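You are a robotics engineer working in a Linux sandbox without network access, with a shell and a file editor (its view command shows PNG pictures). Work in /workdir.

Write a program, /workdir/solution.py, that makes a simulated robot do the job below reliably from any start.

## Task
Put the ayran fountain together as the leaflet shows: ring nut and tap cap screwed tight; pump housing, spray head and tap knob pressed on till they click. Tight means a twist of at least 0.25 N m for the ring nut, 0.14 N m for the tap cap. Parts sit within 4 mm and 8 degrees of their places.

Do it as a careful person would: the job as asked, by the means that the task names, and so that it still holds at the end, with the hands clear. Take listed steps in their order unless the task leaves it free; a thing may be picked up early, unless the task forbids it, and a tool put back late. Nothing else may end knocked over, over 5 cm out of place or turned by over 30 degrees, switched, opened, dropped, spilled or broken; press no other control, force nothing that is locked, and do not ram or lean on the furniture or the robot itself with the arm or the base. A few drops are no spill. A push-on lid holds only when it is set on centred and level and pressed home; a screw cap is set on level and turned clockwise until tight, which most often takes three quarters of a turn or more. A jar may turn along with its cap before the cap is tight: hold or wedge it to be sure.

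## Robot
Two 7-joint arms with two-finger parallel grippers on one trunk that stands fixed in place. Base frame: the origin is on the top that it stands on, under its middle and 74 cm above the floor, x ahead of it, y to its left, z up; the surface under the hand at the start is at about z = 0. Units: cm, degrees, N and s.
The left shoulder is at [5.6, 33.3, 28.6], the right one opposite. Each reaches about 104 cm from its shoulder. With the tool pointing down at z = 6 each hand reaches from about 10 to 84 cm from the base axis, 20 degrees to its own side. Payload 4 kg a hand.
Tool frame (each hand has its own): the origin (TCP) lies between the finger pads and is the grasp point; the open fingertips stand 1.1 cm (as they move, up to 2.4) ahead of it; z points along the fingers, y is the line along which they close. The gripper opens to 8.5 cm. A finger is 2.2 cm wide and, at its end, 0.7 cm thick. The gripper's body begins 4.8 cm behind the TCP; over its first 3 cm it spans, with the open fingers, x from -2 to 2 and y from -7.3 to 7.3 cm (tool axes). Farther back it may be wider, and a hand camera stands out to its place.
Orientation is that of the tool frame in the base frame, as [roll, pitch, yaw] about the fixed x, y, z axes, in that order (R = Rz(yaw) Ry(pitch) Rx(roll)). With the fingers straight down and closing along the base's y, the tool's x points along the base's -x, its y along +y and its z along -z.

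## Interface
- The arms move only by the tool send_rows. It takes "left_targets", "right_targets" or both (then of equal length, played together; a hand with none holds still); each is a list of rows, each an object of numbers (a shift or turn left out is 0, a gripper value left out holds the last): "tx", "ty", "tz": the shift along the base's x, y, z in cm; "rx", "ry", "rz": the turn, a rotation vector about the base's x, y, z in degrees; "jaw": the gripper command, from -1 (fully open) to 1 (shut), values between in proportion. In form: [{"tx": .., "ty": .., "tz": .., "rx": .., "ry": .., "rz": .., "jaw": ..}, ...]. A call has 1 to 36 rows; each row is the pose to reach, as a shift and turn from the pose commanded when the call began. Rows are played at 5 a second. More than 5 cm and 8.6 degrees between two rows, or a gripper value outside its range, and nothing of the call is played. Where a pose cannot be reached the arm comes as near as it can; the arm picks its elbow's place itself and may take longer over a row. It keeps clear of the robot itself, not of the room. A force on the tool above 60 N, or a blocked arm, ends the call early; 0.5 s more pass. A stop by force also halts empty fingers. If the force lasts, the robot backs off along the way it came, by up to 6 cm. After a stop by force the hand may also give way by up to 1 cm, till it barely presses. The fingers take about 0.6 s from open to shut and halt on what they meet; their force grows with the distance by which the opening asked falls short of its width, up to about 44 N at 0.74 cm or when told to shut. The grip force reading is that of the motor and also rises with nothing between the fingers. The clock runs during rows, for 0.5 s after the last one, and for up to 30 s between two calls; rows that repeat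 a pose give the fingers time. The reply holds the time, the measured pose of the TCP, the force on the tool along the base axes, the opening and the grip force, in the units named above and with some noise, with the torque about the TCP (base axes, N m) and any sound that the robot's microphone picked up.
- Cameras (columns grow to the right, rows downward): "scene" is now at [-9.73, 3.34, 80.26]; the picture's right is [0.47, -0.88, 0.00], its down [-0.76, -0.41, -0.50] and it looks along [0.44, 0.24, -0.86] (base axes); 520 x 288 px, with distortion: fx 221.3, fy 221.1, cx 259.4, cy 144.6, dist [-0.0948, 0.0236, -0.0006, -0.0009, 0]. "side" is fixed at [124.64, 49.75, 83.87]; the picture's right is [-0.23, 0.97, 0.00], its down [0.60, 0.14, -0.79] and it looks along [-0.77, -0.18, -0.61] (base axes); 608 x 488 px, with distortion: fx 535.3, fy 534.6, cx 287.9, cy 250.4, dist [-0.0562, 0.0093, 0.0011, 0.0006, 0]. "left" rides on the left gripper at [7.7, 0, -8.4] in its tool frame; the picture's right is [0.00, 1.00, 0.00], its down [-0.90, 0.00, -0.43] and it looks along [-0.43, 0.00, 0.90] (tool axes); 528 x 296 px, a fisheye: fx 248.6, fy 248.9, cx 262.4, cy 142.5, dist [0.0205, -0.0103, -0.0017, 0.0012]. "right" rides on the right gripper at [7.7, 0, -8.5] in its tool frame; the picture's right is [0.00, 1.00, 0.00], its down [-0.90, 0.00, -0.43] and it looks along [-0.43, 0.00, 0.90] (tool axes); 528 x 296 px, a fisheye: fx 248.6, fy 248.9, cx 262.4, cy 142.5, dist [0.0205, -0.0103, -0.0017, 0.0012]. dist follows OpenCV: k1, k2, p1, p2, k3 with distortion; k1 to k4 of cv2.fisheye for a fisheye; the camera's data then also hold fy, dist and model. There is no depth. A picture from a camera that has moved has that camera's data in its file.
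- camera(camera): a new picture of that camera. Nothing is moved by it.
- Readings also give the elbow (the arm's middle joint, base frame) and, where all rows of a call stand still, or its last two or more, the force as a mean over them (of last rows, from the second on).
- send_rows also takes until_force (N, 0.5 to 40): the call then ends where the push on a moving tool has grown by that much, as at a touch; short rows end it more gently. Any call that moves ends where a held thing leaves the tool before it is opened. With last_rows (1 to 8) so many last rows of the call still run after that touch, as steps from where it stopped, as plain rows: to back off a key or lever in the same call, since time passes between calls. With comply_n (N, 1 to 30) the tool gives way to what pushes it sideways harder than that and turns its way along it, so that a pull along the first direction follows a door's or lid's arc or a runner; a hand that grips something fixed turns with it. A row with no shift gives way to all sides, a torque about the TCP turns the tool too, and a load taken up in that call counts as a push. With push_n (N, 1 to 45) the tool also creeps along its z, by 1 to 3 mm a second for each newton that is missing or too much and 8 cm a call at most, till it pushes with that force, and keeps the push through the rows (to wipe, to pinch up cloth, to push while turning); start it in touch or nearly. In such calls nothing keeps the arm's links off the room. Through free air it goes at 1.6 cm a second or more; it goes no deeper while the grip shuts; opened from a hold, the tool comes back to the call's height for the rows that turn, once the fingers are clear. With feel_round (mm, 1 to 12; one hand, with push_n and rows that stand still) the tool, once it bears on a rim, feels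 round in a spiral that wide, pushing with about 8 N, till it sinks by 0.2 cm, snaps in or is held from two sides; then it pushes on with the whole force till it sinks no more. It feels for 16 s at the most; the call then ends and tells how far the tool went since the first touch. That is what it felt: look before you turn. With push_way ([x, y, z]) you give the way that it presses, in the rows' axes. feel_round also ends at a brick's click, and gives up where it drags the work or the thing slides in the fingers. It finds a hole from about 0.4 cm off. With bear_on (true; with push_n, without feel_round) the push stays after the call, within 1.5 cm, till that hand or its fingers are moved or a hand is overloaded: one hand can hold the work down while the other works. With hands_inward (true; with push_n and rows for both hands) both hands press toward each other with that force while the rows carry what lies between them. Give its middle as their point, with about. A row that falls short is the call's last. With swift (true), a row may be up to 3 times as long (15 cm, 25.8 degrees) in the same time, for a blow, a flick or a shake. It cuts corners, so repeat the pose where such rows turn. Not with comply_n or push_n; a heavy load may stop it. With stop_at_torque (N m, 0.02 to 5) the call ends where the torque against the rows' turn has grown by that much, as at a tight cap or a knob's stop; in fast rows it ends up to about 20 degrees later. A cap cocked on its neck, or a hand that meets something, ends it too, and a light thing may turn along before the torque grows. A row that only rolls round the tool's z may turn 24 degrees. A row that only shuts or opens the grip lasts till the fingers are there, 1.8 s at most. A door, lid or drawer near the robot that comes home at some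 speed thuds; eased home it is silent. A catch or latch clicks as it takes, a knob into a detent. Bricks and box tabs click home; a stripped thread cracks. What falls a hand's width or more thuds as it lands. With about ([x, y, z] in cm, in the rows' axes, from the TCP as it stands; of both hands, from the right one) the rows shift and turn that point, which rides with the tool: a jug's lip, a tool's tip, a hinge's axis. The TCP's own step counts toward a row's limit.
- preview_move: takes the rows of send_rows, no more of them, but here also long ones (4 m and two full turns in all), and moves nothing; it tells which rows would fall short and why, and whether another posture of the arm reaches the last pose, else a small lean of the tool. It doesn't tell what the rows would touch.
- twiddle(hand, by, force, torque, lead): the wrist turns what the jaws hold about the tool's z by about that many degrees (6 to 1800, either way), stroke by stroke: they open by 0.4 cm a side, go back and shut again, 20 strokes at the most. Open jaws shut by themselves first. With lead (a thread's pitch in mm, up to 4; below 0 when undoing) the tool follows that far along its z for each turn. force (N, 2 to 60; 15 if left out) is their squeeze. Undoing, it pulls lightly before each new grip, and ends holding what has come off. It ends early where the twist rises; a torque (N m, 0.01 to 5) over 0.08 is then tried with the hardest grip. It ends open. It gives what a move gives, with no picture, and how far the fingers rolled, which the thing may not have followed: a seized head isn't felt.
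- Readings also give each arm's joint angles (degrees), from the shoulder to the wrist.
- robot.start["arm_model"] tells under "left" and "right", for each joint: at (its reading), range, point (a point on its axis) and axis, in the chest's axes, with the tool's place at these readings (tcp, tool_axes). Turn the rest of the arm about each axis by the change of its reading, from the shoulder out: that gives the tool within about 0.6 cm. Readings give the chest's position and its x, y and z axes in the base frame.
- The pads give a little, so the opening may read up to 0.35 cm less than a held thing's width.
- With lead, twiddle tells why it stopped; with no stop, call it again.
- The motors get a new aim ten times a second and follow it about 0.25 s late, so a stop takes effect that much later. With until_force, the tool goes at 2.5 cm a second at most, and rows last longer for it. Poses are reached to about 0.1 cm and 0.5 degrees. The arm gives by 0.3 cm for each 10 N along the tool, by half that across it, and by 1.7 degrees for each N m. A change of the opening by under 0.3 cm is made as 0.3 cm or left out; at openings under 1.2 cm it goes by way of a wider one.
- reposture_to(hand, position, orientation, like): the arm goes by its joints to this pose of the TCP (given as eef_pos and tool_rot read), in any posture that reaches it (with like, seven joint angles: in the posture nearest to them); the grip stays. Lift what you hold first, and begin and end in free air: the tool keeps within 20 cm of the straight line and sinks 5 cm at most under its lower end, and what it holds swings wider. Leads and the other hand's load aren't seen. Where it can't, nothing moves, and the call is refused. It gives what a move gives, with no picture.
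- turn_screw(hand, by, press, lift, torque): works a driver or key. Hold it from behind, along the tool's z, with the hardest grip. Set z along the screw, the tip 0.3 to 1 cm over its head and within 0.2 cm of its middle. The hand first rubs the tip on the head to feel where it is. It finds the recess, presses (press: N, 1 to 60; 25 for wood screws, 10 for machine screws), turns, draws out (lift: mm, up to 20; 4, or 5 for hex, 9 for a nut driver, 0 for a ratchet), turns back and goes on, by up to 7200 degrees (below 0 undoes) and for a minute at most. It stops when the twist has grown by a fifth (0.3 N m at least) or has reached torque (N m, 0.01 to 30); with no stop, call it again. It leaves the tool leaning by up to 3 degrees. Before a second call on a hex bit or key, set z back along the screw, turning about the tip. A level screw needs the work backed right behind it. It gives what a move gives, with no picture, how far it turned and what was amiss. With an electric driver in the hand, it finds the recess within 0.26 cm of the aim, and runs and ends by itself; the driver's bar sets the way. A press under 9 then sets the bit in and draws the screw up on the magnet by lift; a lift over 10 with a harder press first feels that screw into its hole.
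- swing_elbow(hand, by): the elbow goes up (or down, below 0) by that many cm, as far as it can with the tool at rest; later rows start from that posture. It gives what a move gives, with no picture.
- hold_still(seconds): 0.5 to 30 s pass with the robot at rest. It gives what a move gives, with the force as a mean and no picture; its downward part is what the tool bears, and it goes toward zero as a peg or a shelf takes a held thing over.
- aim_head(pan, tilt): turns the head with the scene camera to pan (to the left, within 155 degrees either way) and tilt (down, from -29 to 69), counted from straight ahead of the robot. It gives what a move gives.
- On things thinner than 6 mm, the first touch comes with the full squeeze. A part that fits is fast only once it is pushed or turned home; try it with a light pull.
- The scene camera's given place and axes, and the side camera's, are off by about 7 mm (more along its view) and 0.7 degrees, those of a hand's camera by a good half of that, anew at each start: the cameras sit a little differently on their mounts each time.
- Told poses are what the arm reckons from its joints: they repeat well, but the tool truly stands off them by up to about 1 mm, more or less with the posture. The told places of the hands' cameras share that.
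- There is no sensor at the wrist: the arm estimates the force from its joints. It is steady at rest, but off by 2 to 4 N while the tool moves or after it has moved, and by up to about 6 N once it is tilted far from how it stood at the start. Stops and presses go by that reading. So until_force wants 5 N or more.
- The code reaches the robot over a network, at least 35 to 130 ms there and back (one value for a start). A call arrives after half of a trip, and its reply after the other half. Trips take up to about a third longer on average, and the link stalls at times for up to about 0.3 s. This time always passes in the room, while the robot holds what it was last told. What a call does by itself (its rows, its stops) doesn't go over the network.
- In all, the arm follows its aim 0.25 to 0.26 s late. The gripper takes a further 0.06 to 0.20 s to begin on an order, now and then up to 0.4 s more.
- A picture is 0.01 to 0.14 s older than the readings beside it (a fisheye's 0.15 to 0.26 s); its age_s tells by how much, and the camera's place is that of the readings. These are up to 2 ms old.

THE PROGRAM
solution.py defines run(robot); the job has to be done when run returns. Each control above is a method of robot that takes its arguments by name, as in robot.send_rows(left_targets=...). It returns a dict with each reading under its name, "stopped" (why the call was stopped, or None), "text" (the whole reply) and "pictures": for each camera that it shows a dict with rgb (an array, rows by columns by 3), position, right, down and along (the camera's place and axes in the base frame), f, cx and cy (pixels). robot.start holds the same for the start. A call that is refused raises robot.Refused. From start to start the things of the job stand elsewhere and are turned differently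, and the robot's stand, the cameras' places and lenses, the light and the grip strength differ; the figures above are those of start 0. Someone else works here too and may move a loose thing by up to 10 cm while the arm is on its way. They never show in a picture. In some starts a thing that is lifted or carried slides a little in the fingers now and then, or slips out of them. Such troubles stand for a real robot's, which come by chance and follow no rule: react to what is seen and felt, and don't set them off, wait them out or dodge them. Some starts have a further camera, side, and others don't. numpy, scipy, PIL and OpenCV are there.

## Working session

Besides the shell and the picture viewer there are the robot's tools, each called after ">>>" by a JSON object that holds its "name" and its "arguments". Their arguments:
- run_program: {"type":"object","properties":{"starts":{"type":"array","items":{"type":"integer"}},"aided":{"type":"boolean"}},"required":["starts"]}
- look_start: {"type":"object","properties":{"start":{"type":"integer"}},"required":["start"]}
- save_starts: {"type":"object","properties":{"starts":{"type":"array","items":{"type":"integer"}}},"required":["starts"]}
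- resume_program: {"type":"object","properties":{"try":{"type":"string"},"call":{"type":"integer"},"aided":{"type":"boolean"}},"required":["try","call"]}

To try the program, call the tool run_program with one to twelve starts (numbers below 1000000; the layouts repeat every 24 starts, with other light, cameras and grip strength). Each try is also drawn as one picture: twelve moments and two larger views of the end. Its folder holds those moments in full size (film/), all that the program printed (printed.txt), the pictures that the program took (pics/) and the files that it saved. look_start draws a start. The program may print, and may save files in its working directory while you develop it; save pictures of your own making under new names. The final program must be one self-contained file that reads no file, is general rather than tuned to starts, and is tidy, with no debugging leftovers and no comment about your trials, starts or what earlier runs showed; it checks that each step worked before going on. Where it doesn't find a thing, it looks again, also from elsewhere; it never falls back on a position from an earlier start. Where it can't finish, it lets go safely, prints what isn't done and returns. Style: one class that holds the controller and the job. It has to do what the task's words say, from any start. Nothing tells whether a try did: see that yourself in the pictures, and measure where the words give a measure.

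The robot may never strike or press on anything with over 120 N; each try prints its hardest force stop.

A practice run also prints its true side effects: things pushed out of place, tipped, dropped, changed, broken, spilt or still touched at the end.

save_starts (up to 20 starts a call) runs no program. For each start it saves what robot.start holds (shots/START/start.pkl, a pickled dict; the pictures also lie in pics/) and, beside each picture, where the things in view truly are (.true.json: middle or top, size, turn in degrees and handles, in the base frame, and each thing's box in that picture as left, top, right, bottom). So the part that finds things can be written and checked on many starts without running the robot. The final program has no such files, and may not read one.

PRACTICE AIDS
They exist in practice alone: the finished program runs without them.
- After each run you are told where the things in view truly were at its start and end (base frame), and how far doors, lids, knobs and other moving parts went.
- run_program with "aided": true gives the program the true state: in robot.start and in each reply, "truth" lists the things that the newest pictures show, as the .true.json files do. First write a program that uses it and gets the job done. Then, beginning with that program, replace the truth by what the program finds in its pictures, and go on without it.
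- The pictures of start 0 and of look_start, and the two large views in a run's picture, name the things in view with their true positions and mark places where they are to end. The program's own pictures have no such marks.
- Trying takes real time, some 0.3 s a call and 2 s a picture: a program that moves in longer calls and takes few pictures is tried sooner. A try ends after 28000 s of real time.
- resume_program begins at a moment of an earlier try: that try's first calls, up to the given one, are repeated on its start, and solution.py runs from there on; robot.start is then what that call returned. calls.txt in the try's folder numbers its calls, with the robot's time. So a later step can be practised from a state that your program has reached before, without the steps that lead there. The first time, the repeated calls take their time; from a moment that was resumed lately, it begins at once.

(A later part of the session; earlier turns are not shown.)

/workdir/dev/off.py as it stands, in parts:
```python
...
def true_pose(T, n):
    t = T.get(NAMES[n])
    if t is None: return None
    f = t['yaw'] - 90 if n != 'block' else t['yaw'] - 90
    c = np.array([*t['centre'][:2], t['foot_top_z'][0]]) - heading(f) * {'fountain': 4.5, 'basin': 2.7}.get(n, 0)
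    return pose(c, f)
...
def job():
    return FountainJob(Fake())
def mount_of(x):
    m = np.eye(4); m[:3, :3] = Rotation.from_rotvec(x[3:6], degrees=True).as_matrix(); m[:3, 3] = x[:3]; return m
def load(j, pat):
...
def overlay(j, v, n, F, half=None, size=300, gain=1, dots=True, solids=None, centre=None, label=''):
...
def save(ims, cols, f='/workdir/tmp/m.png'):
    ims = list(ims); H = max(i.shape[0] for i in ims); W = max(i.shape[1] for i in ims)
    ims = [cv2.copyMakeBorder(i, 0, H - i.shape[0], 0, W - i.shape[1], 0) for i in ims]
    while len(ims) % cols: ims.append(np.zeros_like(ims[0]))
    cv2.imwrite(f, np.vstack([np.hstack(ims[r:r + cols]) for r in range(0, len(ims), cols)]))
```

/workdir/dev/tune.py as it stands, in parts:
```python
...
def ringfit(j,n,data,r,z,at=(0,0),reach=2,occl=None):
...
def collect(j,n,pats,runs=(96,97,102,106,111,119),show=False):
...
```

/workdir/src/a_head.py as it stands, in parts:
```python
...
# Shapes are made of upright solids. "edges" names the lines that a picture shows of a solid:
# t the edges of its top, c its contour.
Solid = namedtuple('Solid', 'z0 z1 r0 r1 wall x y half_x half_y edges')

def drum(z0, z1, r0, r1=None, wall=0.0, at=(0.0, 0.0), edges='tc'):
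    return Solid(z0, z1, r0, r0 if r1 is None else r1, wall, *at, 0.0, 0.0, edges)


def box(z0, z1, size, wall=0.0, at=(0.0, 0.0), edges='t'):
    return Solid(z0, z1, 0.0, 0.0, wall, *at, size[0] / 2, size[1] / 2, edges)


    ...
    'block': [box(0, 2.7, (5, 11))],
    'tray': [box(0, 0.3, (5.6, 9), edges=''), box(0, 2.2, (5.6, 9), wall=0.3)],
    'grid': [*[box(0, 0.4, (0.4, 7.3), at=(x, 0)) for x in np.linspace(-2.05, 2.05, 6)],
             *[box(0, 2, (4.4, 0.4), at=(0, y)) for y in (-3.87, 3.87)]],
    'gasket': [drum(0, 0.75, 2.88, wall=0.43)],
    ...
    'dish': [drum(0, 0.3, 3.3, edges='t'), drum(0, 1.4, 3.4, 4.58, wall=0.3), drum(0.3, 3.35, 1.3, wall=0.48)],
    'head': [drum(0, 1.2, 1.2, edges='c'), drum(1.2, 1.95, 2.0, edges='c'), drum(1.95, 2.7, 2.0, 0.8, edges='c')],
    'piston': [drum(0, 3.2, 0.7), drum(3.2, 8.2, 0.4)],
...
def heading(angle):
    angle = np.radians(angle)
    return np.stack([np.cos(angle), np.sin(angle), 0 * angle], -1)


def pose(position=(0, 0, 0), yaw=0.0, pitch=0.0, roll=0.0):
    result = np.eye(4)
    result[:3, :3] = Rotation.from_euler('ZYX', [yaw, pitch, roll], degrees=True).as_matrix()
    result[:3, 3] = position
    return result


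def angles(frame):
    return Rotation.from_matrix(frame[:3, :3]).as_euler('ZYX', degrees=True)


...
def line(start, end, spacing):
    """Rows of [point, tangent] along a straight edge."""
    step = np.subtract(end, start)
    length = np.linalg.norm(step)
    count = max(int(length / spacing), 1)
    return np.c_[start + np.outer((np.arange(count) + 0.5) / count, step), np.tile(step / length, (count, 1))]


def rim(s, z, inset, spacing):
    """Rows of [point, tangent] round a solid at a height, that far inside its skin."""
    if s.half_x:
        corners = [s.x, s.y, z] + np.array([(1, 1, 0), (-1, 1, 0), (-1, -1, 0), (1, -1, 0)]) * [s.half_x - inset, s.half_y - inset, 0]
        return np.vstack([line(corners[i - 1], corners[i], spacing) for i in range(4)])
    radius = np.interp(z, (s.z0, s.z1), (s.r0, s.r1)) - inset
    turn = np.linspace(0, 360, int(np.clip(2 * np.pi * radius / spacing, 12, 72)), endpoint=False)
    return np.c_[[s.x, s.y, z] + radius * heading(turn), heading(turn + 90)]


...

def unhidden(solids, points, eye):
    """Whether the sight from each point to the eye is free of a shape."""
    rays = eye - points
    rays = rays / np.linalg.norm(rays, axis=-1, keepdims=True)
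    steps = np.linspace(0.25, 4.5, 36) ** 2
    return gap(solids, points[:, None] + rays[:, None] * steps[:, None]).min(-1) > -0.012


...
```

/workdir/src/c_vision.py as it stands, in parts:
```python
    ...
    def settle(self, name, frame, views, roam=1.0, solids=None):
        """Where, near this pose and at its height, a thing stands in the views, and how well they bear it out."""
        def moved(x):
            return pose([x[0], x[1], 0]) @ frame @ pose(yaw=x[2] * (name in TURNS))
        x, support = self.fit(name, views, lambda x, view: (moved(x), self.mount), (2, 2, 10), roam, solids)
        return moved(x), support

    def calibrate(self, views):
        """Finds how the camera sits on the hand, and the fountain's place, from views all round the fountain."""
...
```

View /workdir/tmp/m.png

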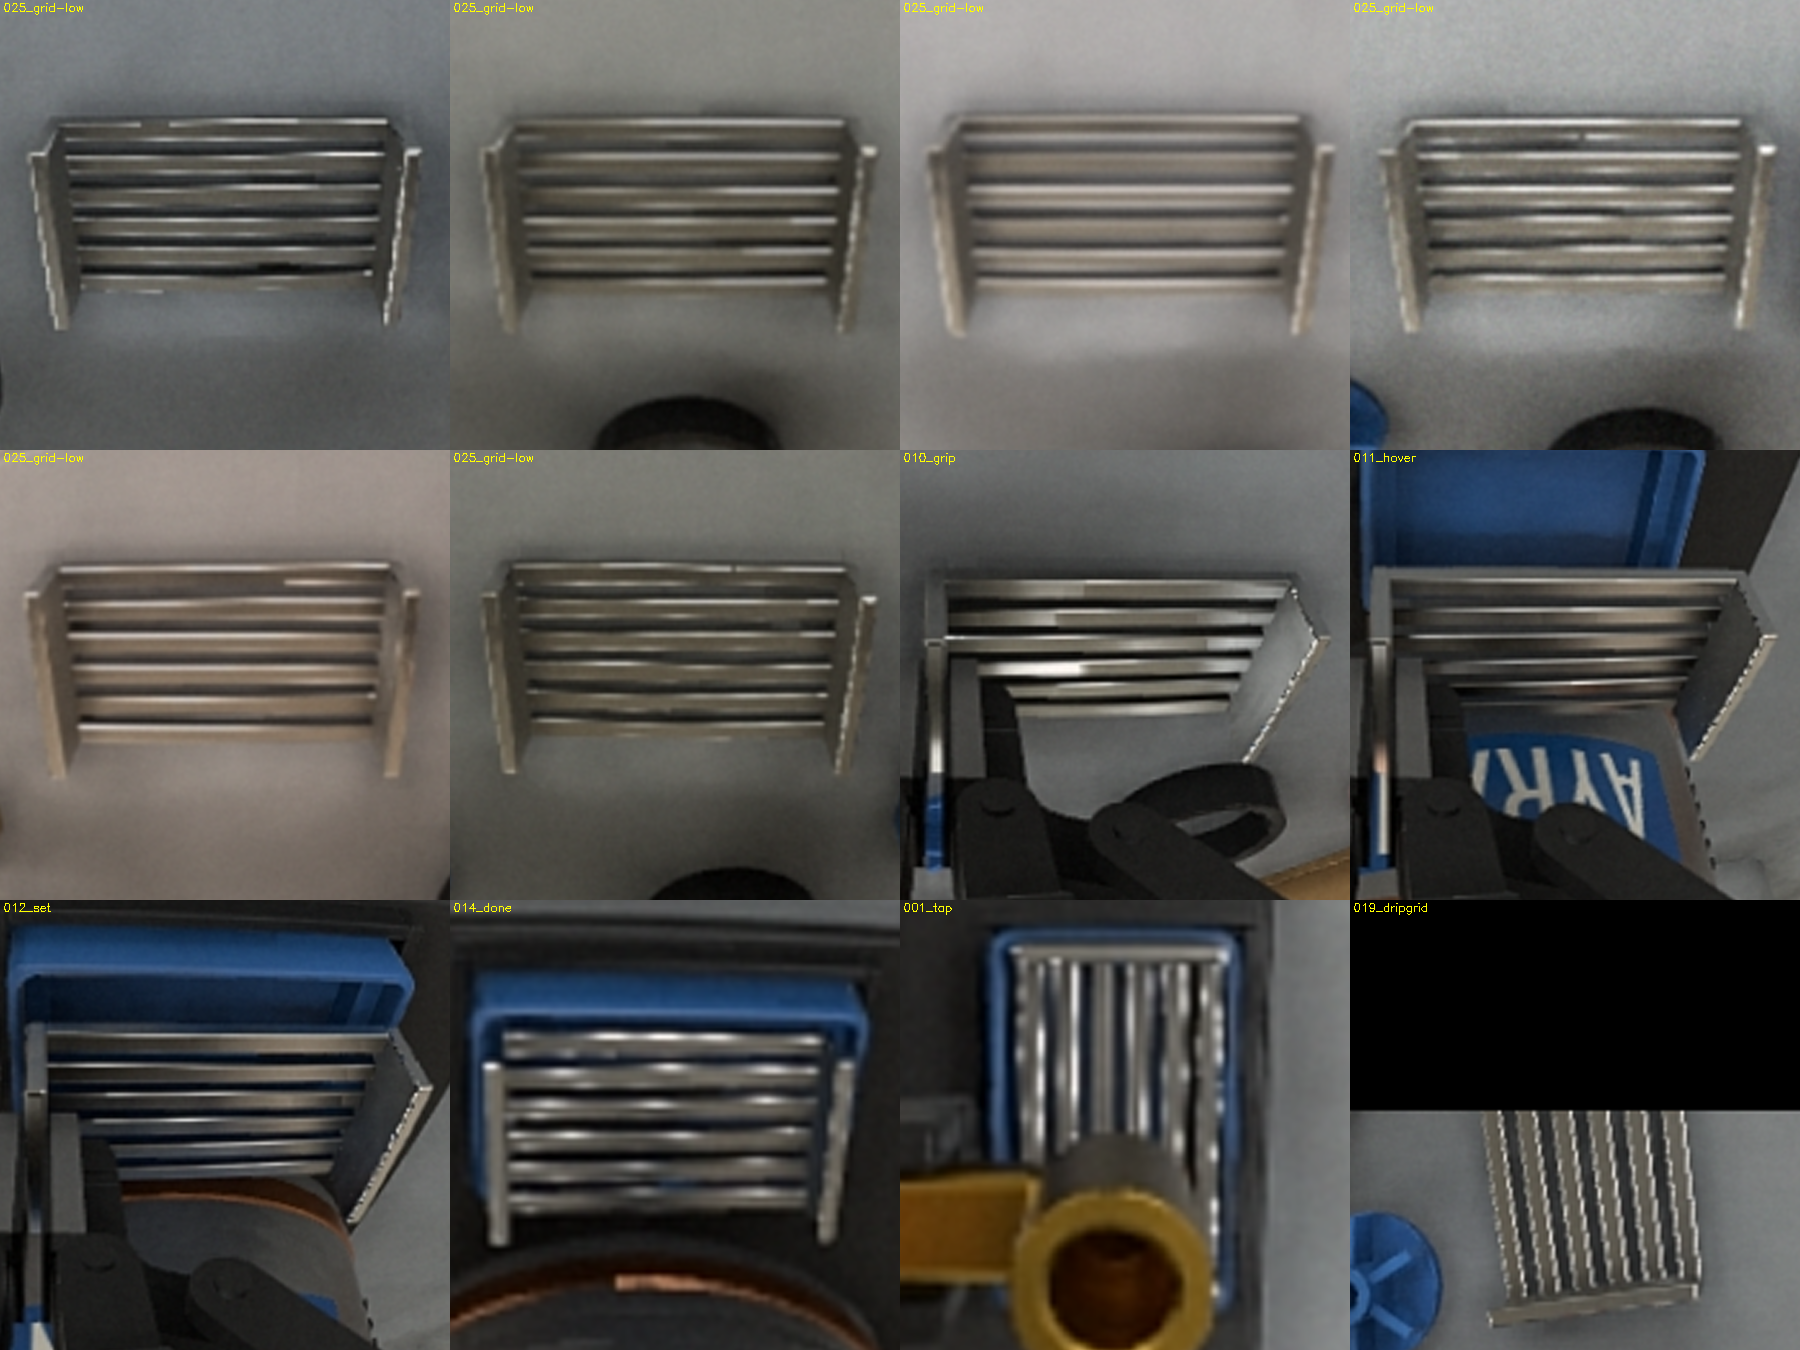

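```bash
cd /workdir/src; python - <<'E'
s=open('a_head.py').read()
s=s.replace("# t the edges of its top, c its contour.","# t the edges of its top, r its rims and s its sides where they are part of the shape's contour.")
s=s.replace("edges='tc'","edges='trs'").replace("edges='c'","edges='rs'")
a=s.index("def rim("); b=s.index("def unhidden")
s=s[:a]+'''def corners(s, z, inset=0.0):
    return [s.x, s.y, z] + np.array([(1, 1, 0), (-1, 1, 0), (-1, -1, 0), (1, -1, 0)]) * [s.half_x - inset, s.half_y - inset, 0]


def rim(s, z, inset, spacing):
    """Rows of [point, tangent] round a solid at a height, that far inside its skin."""
    if s.half_x:
        ends = corners(s, z, inset)
        return np.vstack([line(ends[i - 1], ends[i], spacing) for i in range(4)])
    radius = np.interp(z, (s.z0, s.z1), (s.r0, s.r1)) - inset
    turn = np.linspace(0, 360, int(np.clip(2 * np.pi * radius / spacing, 12, 96)), endpoint=False)
    return np.c_[[s.x, s.y, z] + radius * heading(turn), heading(turn + 90)]


def sides(s, eye):
    """The ends of the upright lines along which an eye may see a solid end."""
    if s.half_x:
        return zip(corners(s, s.z0), corners(s, s.z1))
    away = eye[:2] - (s.x, s.y)
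    grazing = (s.r0 - (s.r0 - s.r1) / (s.z1 - s.z0) * (eye[2] - s.z0)) / (np.linalg.norm(away) + 1e-6)
    if abs(grazing) >= 1:
        return []
    outward = heading(np.degrees(np.arctan2(away[1], away[0]) + np.arccos(grazing) * np.array([-1, 1])))
    return zip([s.x, s.y, s.z0] + s.r0 * outward, [s.x, s.y, s.z1] + s.r1 * outward)


def outline(solids, eye, spacing):
    """Rows of [point, tangent] along the edges that an eye sees of a shape, in its own frame."""
    creases, contours = [np.empty((0, 6))], [np.empty((0, 6))]
    for s in solids:
        for inset in {0.0, s.wall}:
            if 't' in s.edges:
                creases.append(rim(s, s.z1, inset, spacing))
            if 'r' in s.edges:
                contours += [rim(s, z, inset, spacing) for z in ([s.z0] if 't' in s.edges else [s.z0, s.z1])]
        if 's' in s.edges:
            contours += [line(foot, top, 1.5 * spacing) for foot, top in sides(s, eye)]
    creases, contours = np.vstack(creases), np.vstack(contours)
    contours = contours[unhidden(solids, contours[:, :3], 2 * contours[:, :3] - eye)]
    edges = np.vstack([creases, contours])
    return edges[unhidden(solids, edges[:, :3], eye)]


'''+s[b:]
s=s.replace("""    'grid': [*[box(0, 0.4, (0.4, 7.3), at=(x, 0)) for x in np.linspace(-2.05, 2.05, 6)],
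             *[box(0, 2, (4.4, 0.4), at=(0, y)) for y in (-3.87, 3.87)]],""","""    'grid': [box(0, 0.4, (4.5, 7.3)), *[box(0, 2, (4.5, 0.4), at=(0, y), edges='ts') for y in (-3.85, 3.85)]],""")
s=s.replace("box(0, 2.2, (5.6, 9), wall=0.3)","box(0, 2.2, (5.6, 9), wall=0.3, edges='tr')")
s=s.replace("""drum(1.2, 1.95, 2.0, edges='rs')""","""drum(1.2, 1.95, 2.0)""")
open('a_head.py','w').write(s)
E
cd ../dev; cat >> tune.py <<'E'
def mounts():
    try: return pickle.load(open('/workdir/tmp/M.pkl','rb'))
    except FileNotFoundError: pass
    M={}
    for s in X:
        j=job(); C=load(j,f'018_start{s}/p*cal'); j.things['fountain']=true_pose(C[0].d['truth'],'fountain'); j.calibrate(C); M[s]=j.mount
    pickle.dump(M,open('/workdir/tmp/M.pkl','wb')); return M
E
cat > ../tmp/a.py <<'E'
import sys; sys.path.insert(0,'/workdir/dev')
from tune import *
j=job(); ims=[]
M=mounts()
for n in ('grid','tray','head'):
  for s in X:
    j.mount=M[s]
    V=load(j,f'018_start{s}/p*{n}-high')+load(j,f'018_start{s}/p*{n}-low')
    if not V: continue
    F0=true_pose(V[1].d['truth'],n); o=[]
    for W in ([V[0]],[V[1]],V):
        F,sup=j.settle(n,F0@pose([0.3,0.2,0],2),W); d=np.linalg.inv(F0)@F; o.append(f'{d[:2,3].round(2)} {angles(d)[0]:.1f} {sup:.2f}')
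    print(n,s,' | '.join(o))
    ims.append(overlay(j,V[1],n,F,gain=1.3))
save(ims,6)
import tune
tune.X={s:np.r_[M[s][:3,3],Rotation.from_matrix(M[s][:3,:3]).as_rotvec(degrees=True)] for s in M}
d=collect(j,'head',['high','low'])
for r,z in ((2,1.95),(2,1.2)): ringfit(j,'head',d,r,z)
E
python ../tmp/a.py
```

```text
grid 96 [-0.06  0.07] 0.4 0.67 | [0.43 0.11] -0.1 0.64 | [0.19 0.11] 0.4 0.58
grid 97 [-0.03 -0.07] -0.3 0.55 | [ 0.45 -0.05] 0.5 0.56 | [ 0.22 -0.05] 0.5 0.58
grid 102 [0.19 0.19] 0.2 0.57 | [ 0.43 -0.03] -0.0 0.63 | [ 0.21 -0.03] 0.2 0.64
grid 106 [0.04 0.01] 2.4 0.60 | [ 0.12 -0.01] 1.0 0.65 | [ 0.07 -0.01] -0.0 0.64
grid 111 [0.05 0.04] 1.3 0.59 | [0.01 0.05] 0.5 0.66 | [-0.01  0.04] -0.2 0.67
grid 119 [-0.05 -0.03] -0.3 0.65 | [0.1  0.02] -0.2 0.64 | [0.07 0.01] -0.5 0.71
tray 96 [-0.05  0.1 ] -0.3 0.74 | [-0.06  0.15] -0.4 0.70 | [-0.06  0.14] -0.4 0.70
tray 97 [ 0.05 -0.09] -0.1 0.72 | [-0.02 -0.03] -0.3 0.77 | [-0.01 -0.03] -0.2 0.77
tray 102 [-0.04  0.  ] 0.2 0.73 | [-0.05 -0.01] 0.0 0.75 | [-0.05 -0.01] 0.0 0.75
tray 106 [ 0.04 -0.02] 0.3 0.77 | [ 0.06 -0.01] 0.0 0.78 | [ 0.05 -0.01] 0.1 0.77
tray 111 [0.   0.09] 0.2 0.65 | [-0.03  0.1 ] 0.3 0.74 | [-0.02  0.1 ] 0.3 0.72
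tray 119 [0.12 0.02] -0.4 0.77 | [0.09 0.06] -0.4 0.75 | [0.1  0.06] -0.4 0.77
head 96 [-0.12  0.01] 2.0 0.84 | [-0.1   0.09] 2.0 0.96 | [-0.11  0.08] 2.0 0.90
head 97 [-0.14 -0.22] 2.0 0.67 | [-0.17 -0.04] 2.0 0.71 | [-0.19 -0.05] 2.0 0.72
head 106 [-0.13 -0.01] 2.0 0.81 | [-0.1   0.01] 2.0 0.93 | [-0.11  0.  ] 2.0 0.88
head 111 [-0.09  0.09] 2.0 0.82 | [-0.06  0.04] 2.0 0.93 | [-0.07  0.05] 2.0 0.88
head 119 [-0.03  0.  ] 2.0 0.85 | [-0.05  0.03] 2.0 0.94 | [-0.05  0.03] 2.0 0.91Traceback (most recent call last):
  File "/workdir/dev/../tmp/a.py", line 18, in <module>
    d=collect(j,'head',['high','low'])
  File "/workdir/dev/tune.py", line 34, in collect
    F,sup=planar(j,n,V,F0); print(n,s,len(V),(F[:3,3]-F0[:3,3]).round(2),(angles(F)-angles(F0))[0].round(1),round(sup,2))
          ~~~~~~^^^^^^^^^^
  File "/workdir/dev/tune.py", line 6, in planar
    x,s=j.fit(n,V,lambda x,v:(mk(x),j.mount),np.array([1,1,5.]),reaches); return mk(x),s
        ~~~~~^^^^^^^^^^^^^^^^^^^^^^^^^^^^^^^^^^^^^^^^^^^^^^^^^^^^^^^^^^^
  File "built", line 299, in fit
TypeError: can't multiply sequence by non-int of type 'numpy.float64'
```

View /workdir/tmp/m.png

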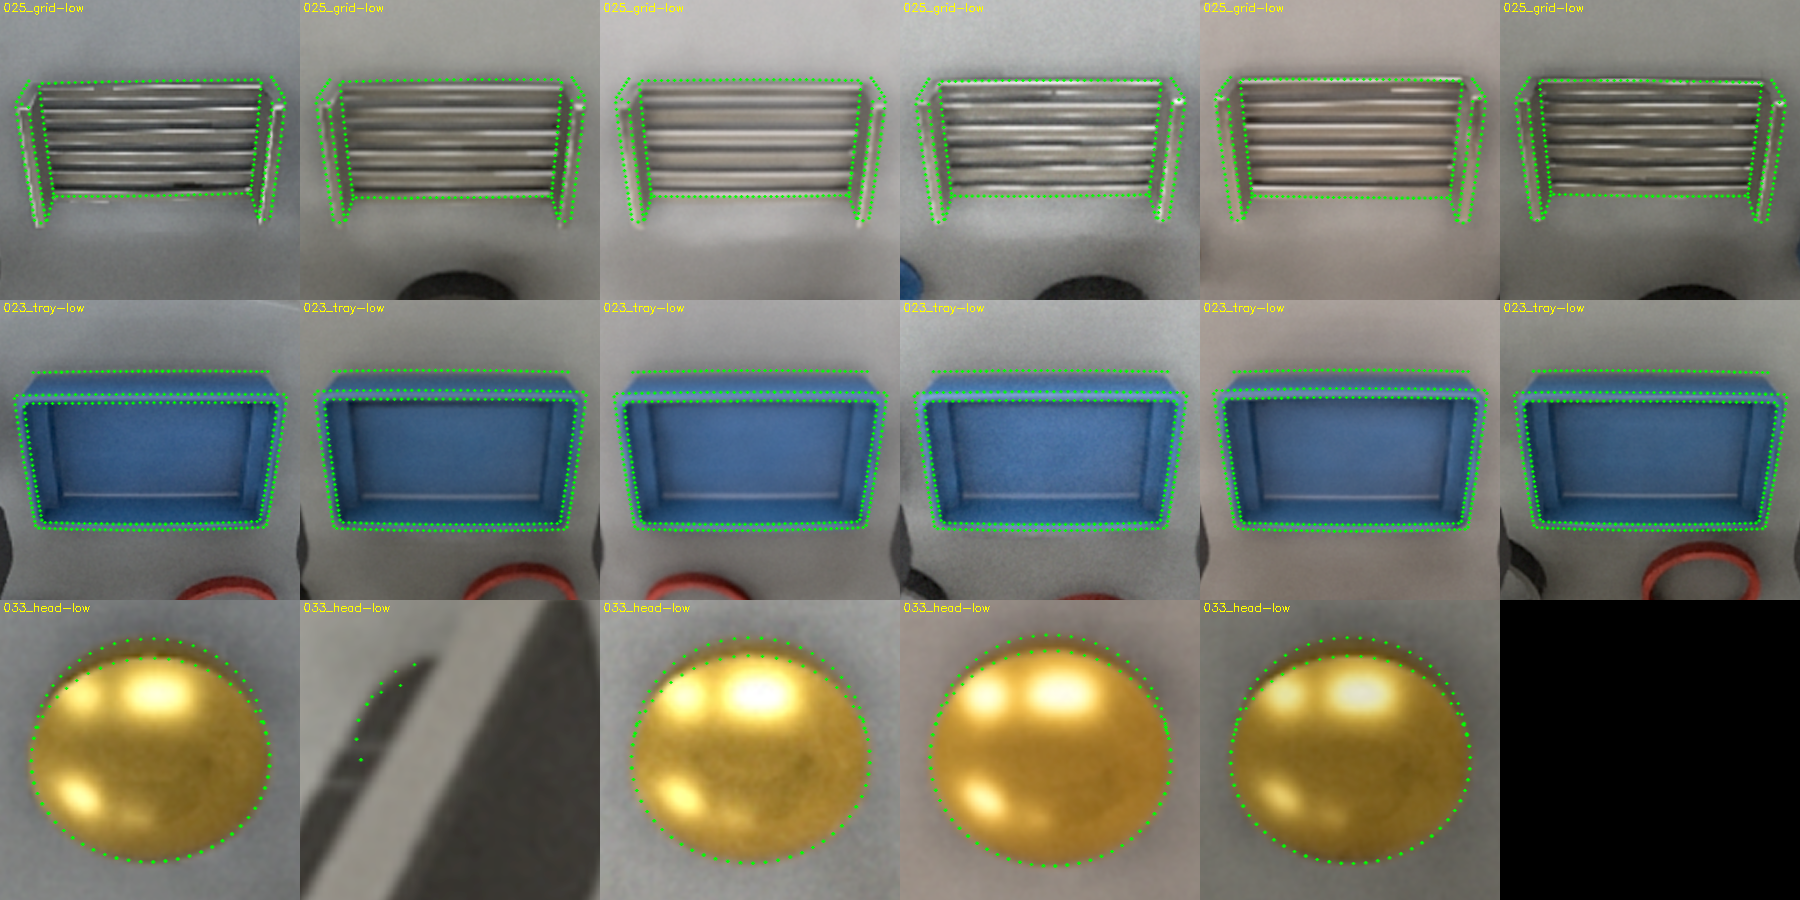

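```bash
cd /workdir/dev; sed -i "s/box(0, 2.2, (5.6, 9), wall=0.3, edges='tr')/box(0, 2.2, (5.6, 9), wall=0.3)/" ../src/a_head.py; sed -i 's/np.array(\[1,1,5.\]),reaches)/np.array([1,1,5.]),1.0)/' tune.py; cat > ../tmp/a.py <<'E'
import sys; sys.path.insert(0,'/workdir/dev')
from tune import *
j=job(); ims=[]
M=mounts()
n='grid'
for L,wid,e in ((4.5,0.4,'ts'),(4.6,0.4,'t'),(4.6,0.4,'ts')):
  pl=[box(0,0.4,(4.5,7.3),edges=''),*[box(0, 2, (L, wid), at=(0, y), edges=e) for y in (-3.85, 3.85)]]
  for s in X:
    j.mount=M[s]
    V=load(j,f'018_start{s}/p*{n}-high')+load(j,f'018_start{s}/p*{n}-low')
    F0=true_pose(V[1].d['truth'],n); o=[]
    for W in ([V[0]],[V[1]],V):
        F,sup=j.settle(n,F0@pose([0.3,0.2,0],2),W,solids=pl,roam=0.6); d=np.linalg.inv(F0)@F; o.append(f'{d[:2,3].round(2)} {angles(d)[0]:.1f} {sup:.2f}')
    print(n,s,' | '.join(o))
  print()
j.mount=M[96]
vs=load(j,'018_start96/p*cap-low')
j.mount=mount_of([0.24,-0.008,-0.096,0.088,-0.457,-0.188])
for p in ('005*/p010','013*/p003','010*/p009','016*/p002','016*/p010'): vs+=load(j,p)
for v in vs:
    im=v.rgb[...,::-1].copy(); im=(255*(im/255.)**0.7).astype(np.uint8); im=cv2.resize(im,None,fx=1.7,fy=1.7,interpolation=cv2.INTER_CUBIC); m=cv2.resize(v.free,None,fx=1.7,fy=1.7)
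    c,_=cv2.findContours((m>0.5).astype(np.uint8),cv2.RETR_LIST,cv2.CHAIN_APPROX_NONE); cv2.drawContours(im,c,-1,(0,255,0),1); ims.append(im[200:])
save(ims,2)
E
python ../tmp/a.py
```

```text
grid 96 [-0.03  0.07] -0.5 0.76 | [-0.04  0.11] 0.2 0.87 | [-0.06  0.11] 0.0 0.81
grid 97 [ 0.13 -0.06] -0.7 0.54 | [-0.07 -0.06] 0.0 0.85 | [-0.08 -0.06] -0.1 0.71
grid 102 [-0.03 -0.06] -0.6 0.53 | [-0.1  -0.03] -0.1 0.80 | [-0.09 -0.04] -0.1 0.70
grid 106 [ 0.04 -0.01] -0.2 0.67 | [-0.05 -0.01] 0.0 0.73 | [-0.03 -0.01] -0.0 0.72
grid 111 [0.04 0.04] 0.9 0.64 | [-0.07  0.04] 0.1 0.72 | [-0.06  0.04] 0.1 0.68
grid 119 [-0.01 -0.03] -0.9 0.73 | [-0.02  0.02] -0.7 0.81 | [-0.01  0.01] -0.8 0.77

grid 96 [-0.03  0.06] -0.4 0.83 | [0.01 0.11] -0.0 0.91 | [0.   0.11] -0.1 0.88
grid 97 [ 0.14 -0.06] -1.2 0.63 | [-0.   -0.05] -0.0 0.86 | [ 0.   -0.05] -0.0 0.73
grid 102 [ 0.06 -0.07] -0.4 0.59 | [ 0.65 -0.03] -0.0 0.73 | [ 0.03 -0.04] -0.4 0.74
grid 106 [ 0.02 -0.01] -0.2 0.74 | [ 0.04 -0.01] 0.1 0.87 | [ 0.04 -0.01] 0.1 0.82
grid 111 [0.01 0.03] 0.7 0.66 | [0.44 0.04] -0.1 0.62 | [-0.01  0.05] 0.4 0.69
grid 119 [ 0.1  -0.03] -0.3 0.81 | [-0.08  0.02] -0.8 0.83 | [0.08 0.01] -0.7 0.81

grid 96 [-0.05  0.06] -0.4 0.74 | [-0.    0.11] 0.0 0.84 | [-0.01  0.11] -0.1 0.80
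grid 97 [ 0.13 -0.05] -1.3 0.50 | [ 0.   -0.06] -0.1 0.75 | [-0.01 -0.05] 0.0 0.68
grid 102 [ 0.04 -0.07] -0.6 0.52 | [-0.12 -0.03] -0.1 0.79 | [-0.11 -0.04] -0.2 0.67
grid 106 [ 0.01 -0.01] -0.2 0.66 | [ 0.03 -0.01] 0.1 0.75 | [ 0.03 -0.01] 0.1 0.72
grid 111 [-0.01  0.04] 0.8 0.64 | [-0.03  0.05] 0.3 0.70 | [-0.06  0.04] 0.1 0.67
grid 119 [ 0.04 -0.03] -0.5 0.71 | [-0.03  0.02] -0.7 0.79 | [0.05 0.01] -0.6 0.75
```

View /workdir/tmp/m.png

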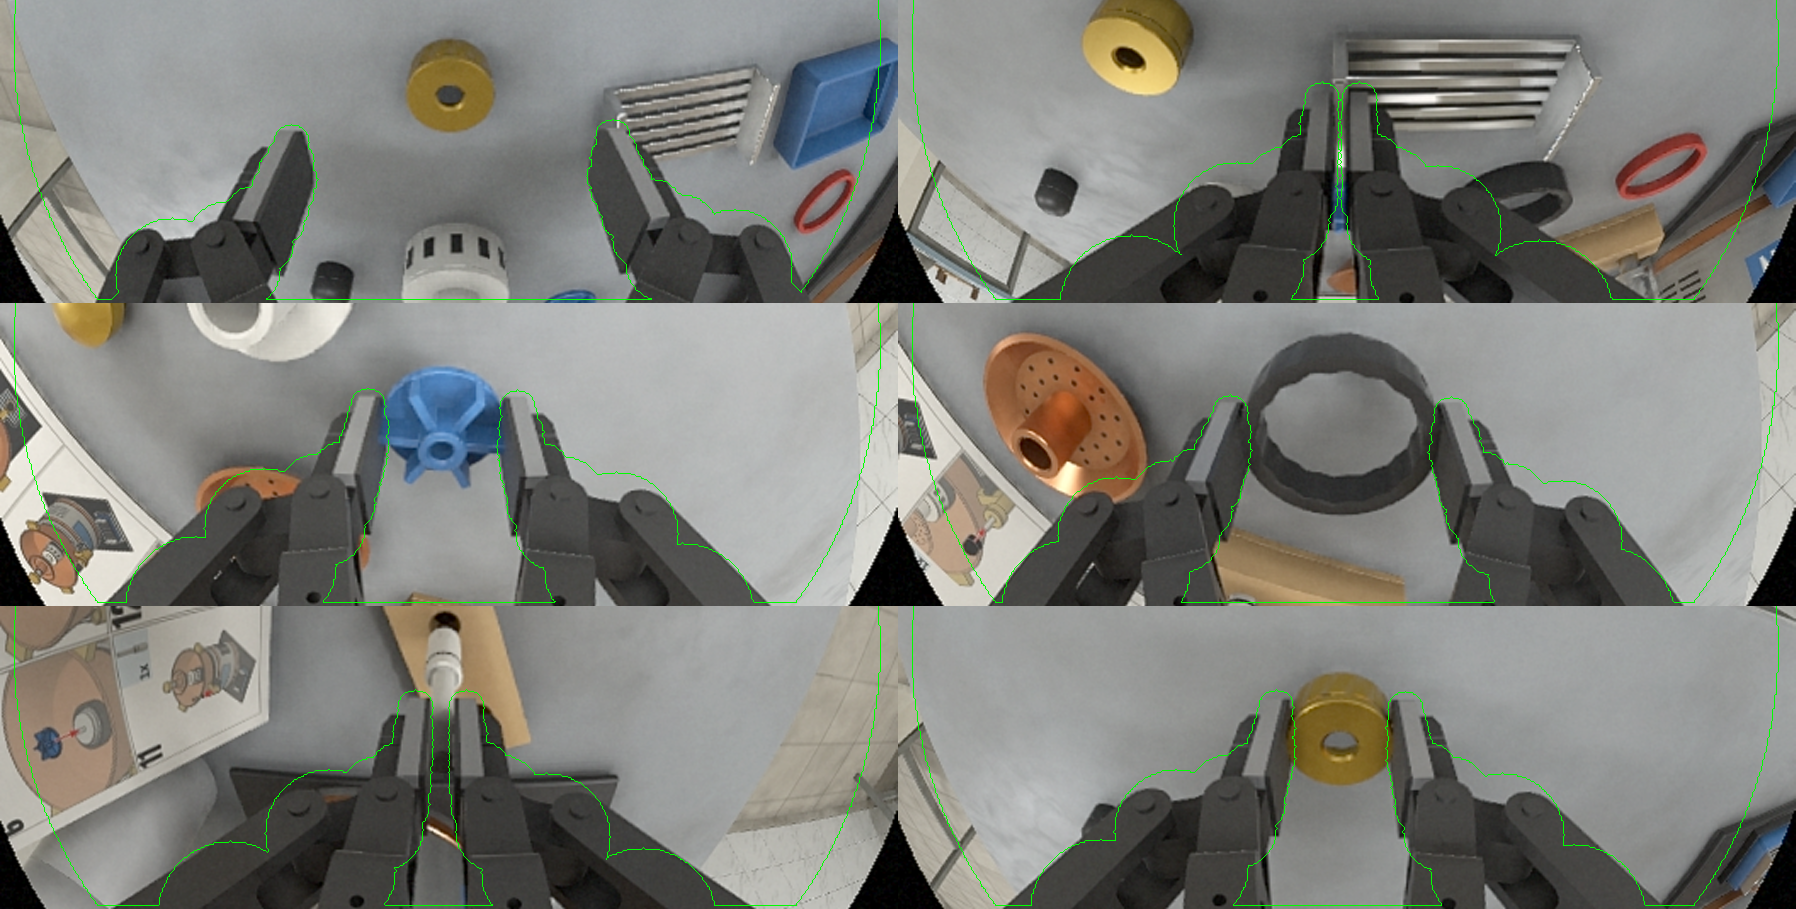

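```bash
cd /workdir; df -h . | tail -1; du -sh runs; cat runs/011_start7/printed.txt | head -40; grep -A12 -i 'twid\|rolled' runs/017_start7/printed.txt | head -60; sed -n '/^def run/,$p' runs/017_start7/solution.py
```

```text
/dev/vda        252G  2.0G   80G   3% /
428M	runs
tw left t 215.1 [23.14, 27.41, 17.67] [-310.1    0.     0.1] F [0.9, 0.3, -1.6] T [0.01, 0.18, 0.09] w 7.25 g 0.0 q7 109.6 
   truth ring nut [23.2, 27.4, 16.0] -102.0 0 [15.2, 16.7]
   truth copper basin [25.8, 27.8, 17.3] 97.0 0 [14.3, 20.3]
clock: 215.1
left_eef_pos: [23.14, 27.41, 17.67]
left_tool_rot: [179.9, 0.0, -130.1]
left_contact_force: [0.9, 0.3, -1.6]
left_mean force: [1.1, 0.37, -1.51]
left_ft_torque: [0.01, 0.18, 0.09]
left_width: 7.25
left_grip_force: 0.0
left_joint angles: [30.5, -6.7, 11.4, 140.4, 1.9, 46.3, 109.6]
left_elbow: [2.1, 35.9, 70.39]
right_eef_pos: [40.03, -9.98, 31.95]
right_tool_rot: [179.8, 0.0, 60.1]
right_contact_force: [-1.0, 0.7, -0.3]
right_mean force: [-0.92, 0.74, -0.35]
right_ft_torque: [-0.11, -0.14, -0.08]
right_width: 6.0
right_grip_force: 0.1
right_joint angles: [53.1, 14.5, 25.1, 88.4, -6.0, 78.4, 32.6]
right_elbow: [12.99, -24.7, 69.3]
chest position: [0.01, -0.0, 28.58]
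chest axes: [[1.0, 0.0, 0.0], [0.0, 1.0, 0.0], [0.0, 0.0, 1.0]]
head pan, tilt: [27.8, 59.2]
fingers rolled: 180.0
strokes: 2
{'stopped': None, 'clock': 215.1, 'left_eef_pos': [23.14, 27.41, 17.67], 'left_tool_rot': [179.9, 0.0, -130.1], 'left_contact_force': [0.9, 0.3, -1.6], 'left_mean force': [1.1, 0.37, -1.51], 'left_ft_torque': [0.01, 0.18, 0.09], 'left_width': 7.25, 'left_grip_force': 0.0, 'left_joint angles': [30.5, -6.7, 11.4, 140.4, 1.9, 46.3, 109.6], 'left_elbow': [2.1, 35.9, 70.39], 'right_eef_pos': [40.03, -9.98, 31.95], 'right_tool_rot': [179.8, 0.0, 60.1], 'right_contact_force': [-1.0, 0.7, -0.3], 'right_mean force': [-0.92, 0.74, -0.35], 'right_ft_torque': [-0.11, -0.14, -0.08], 'right_width': 6.0, 'right_grip_force': 0.1, 'right_joint angles': [53.1, 14.5, 25.1, 88.4, -6.0, 78.4, 32.6], 'right_elbow': [12.99, -24.7, 69.3], 'chest position': [0.01, -0.0, 28.58], 'chest axes': [[1.0, 0.0, 0.0], [0.0, 1.0, 0.0], [0.0, 0.0, 1.0]], 'head pan, tilt': [27.8, 59.2], 'fingers rolled': 180.0, 'strokes': 2}
tw left t 233.8 [23.1, 27.37, 17.67] [-309.8    0.3    0.1] F [1.0, 1.3, -0.5] T [-0.25, 0.1, -0.06] w 7.25 g 0.1 q7 110.5 
   truth ring nut [23.2, 27.4, 15.9] 79.0 0 [15.2, 16.7]
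   truth copper basin [25.8, 27.8, 17.3] 97.0 0 [14.3, 20.3]
tw left t 252.6 [23.12, 27.38, 17.66] [-309.5    0.4    0.4] F [0.2, 0.0, -0.6] T [-0.02, -0.1, 0.02] w 7.25 g 0.0 q7 110.8 
   truth ring nut [23.2, 27.4, 15.9] -100.0 0 [15.1, 16.6]
   truth copper basin [25.8, 27.8, 17.3] 97.0 0 [14.3, 20.3]
tw left t 271.3 [23.12, 27.37, 17.63] [-310.1    0.3    0.8] F [2.4, -1.0, -0.8] T [0.29, 0.23, -0.16] w 7.25 g 0.1 q7 111.1 
   truth ring nut [23.2, 27.4, 15.8] 80.0 0 [15.1, 16.6]
   truth copper basin [25.8, 27.8, 17.3] 97.0 0 [14.3, 20.3]
tw left t 289.7 [23.12, 27.35, 17.66] [-310.2    0.2    1.3] F [-0.9, 1.4, -1.9] T [-0.15, -0.21, -0.06] w 7.2 g 0.0 q7 110.8 
   truth ring nut [23.2, 27.4, 15.8] -99.0 0 [15.0, 16.5]
   truth copper basin [25.8, 27.8, 17.3] 97.0 0 [14.3, 20.3]
def run(robot):
    b = Base(robot); h = 'left'
    T = np.array([37.77, 29.22, 0])
    rel = Z * 8.6
    for F in (20, 20):
        r = shift(b, h, -Z * 6, step=0.2, until_force=F); b.show(h, f'press {F} foot {(b.pos(h) - rel).round(2)}'); b.look(h, 'push'); tr(b, 'tap piston'); heard(r)
    b.jaw(h, J(2.6)); shift(b, h, Z * 5, 2); b.look(h, 'done'); t = tr(b, 'tap piston')
    b.jaw(h, J(0.0)); shift(b, h, -Z * 5, step=0.2, until_force=6); b.show(h, f'touch {b.pos(h)[2] - tip(0)}')
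    r = shift(b, h, -Z * 2, step=0.1, until_force=30); b.show(h, f'press {b.pos(h)[2] - tip(0)}'); b.look(h, 'push'); t = tr(b, 'tap piston'); heard(r)
    shift(b, h, Z * 5, 2, jaw=J(8))
    top = t['foot_top_z'][1]
    for yaw, pitch in ((-83, 0), (-173, 0), (-263, 0)):
        b.move(h, [40, 30, 40], yaw)
        b.view(h, T + Z * top, 16, yaw, pitch, 'stem', minz=top + 5, up=12)
    rel = pick(b, 'tap cap', (50.8, 69.18), 0.4, 3.2, -173, 4.8)
    put(b, 'tap cap', rel, T + Z * top, top - 17.5, -173, safe=36)
    for i in range(8):
        r = b.note(robot.twiddle(hand=h, by=360, force=25, torque=0.25, lead=1.0)); b.show(h, 'tw'); b.look(h, 'tw'); tr(b, 'tap cap')
        print(r['fingers rolled'], r['stopped'])
        if r['fingers rolled'] < 350 or r['stopped']: break
    shift(b, h, Z * 8, 2); b.look(h, 'done')
    rel = pick(b, 'tap knob', (39.68, 81.06), 0.6, 2.4, -173, 4.0)
    put(b, 'tap knob', rel, T + Z * top, 2.5, -173, safe=36)
    b.jaw(h, J(3.6)); shift(b, h, Z * 4, 2); b.look(h, 'done'); t = tr(b, 'tap knob'); tr(b, 'tap piston')
    b.jaw(h, J(0.0))
    shift(b, h, -Z * 4, step=0.2, until_force=6); b.show(h, 'touch')
    for F in (10, 15, 20, 30):
        r = shift(b, h, -Z * 1.5, step=0.1, until_force=F); b.show(h, f'press {F} tip {b.pos(h)[2] - tip(0.3)}'); b.look(h, 'push'); tr(b, 'tap knob'); heard(r)
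        if r.get('heard') or not r['stopped']: break
    shift(b, h, Z * 6, 2); b.look(h, 'done'); t = tr(b, 'tap knob'); tr(b, 'tap piston'); b.look('side')
```

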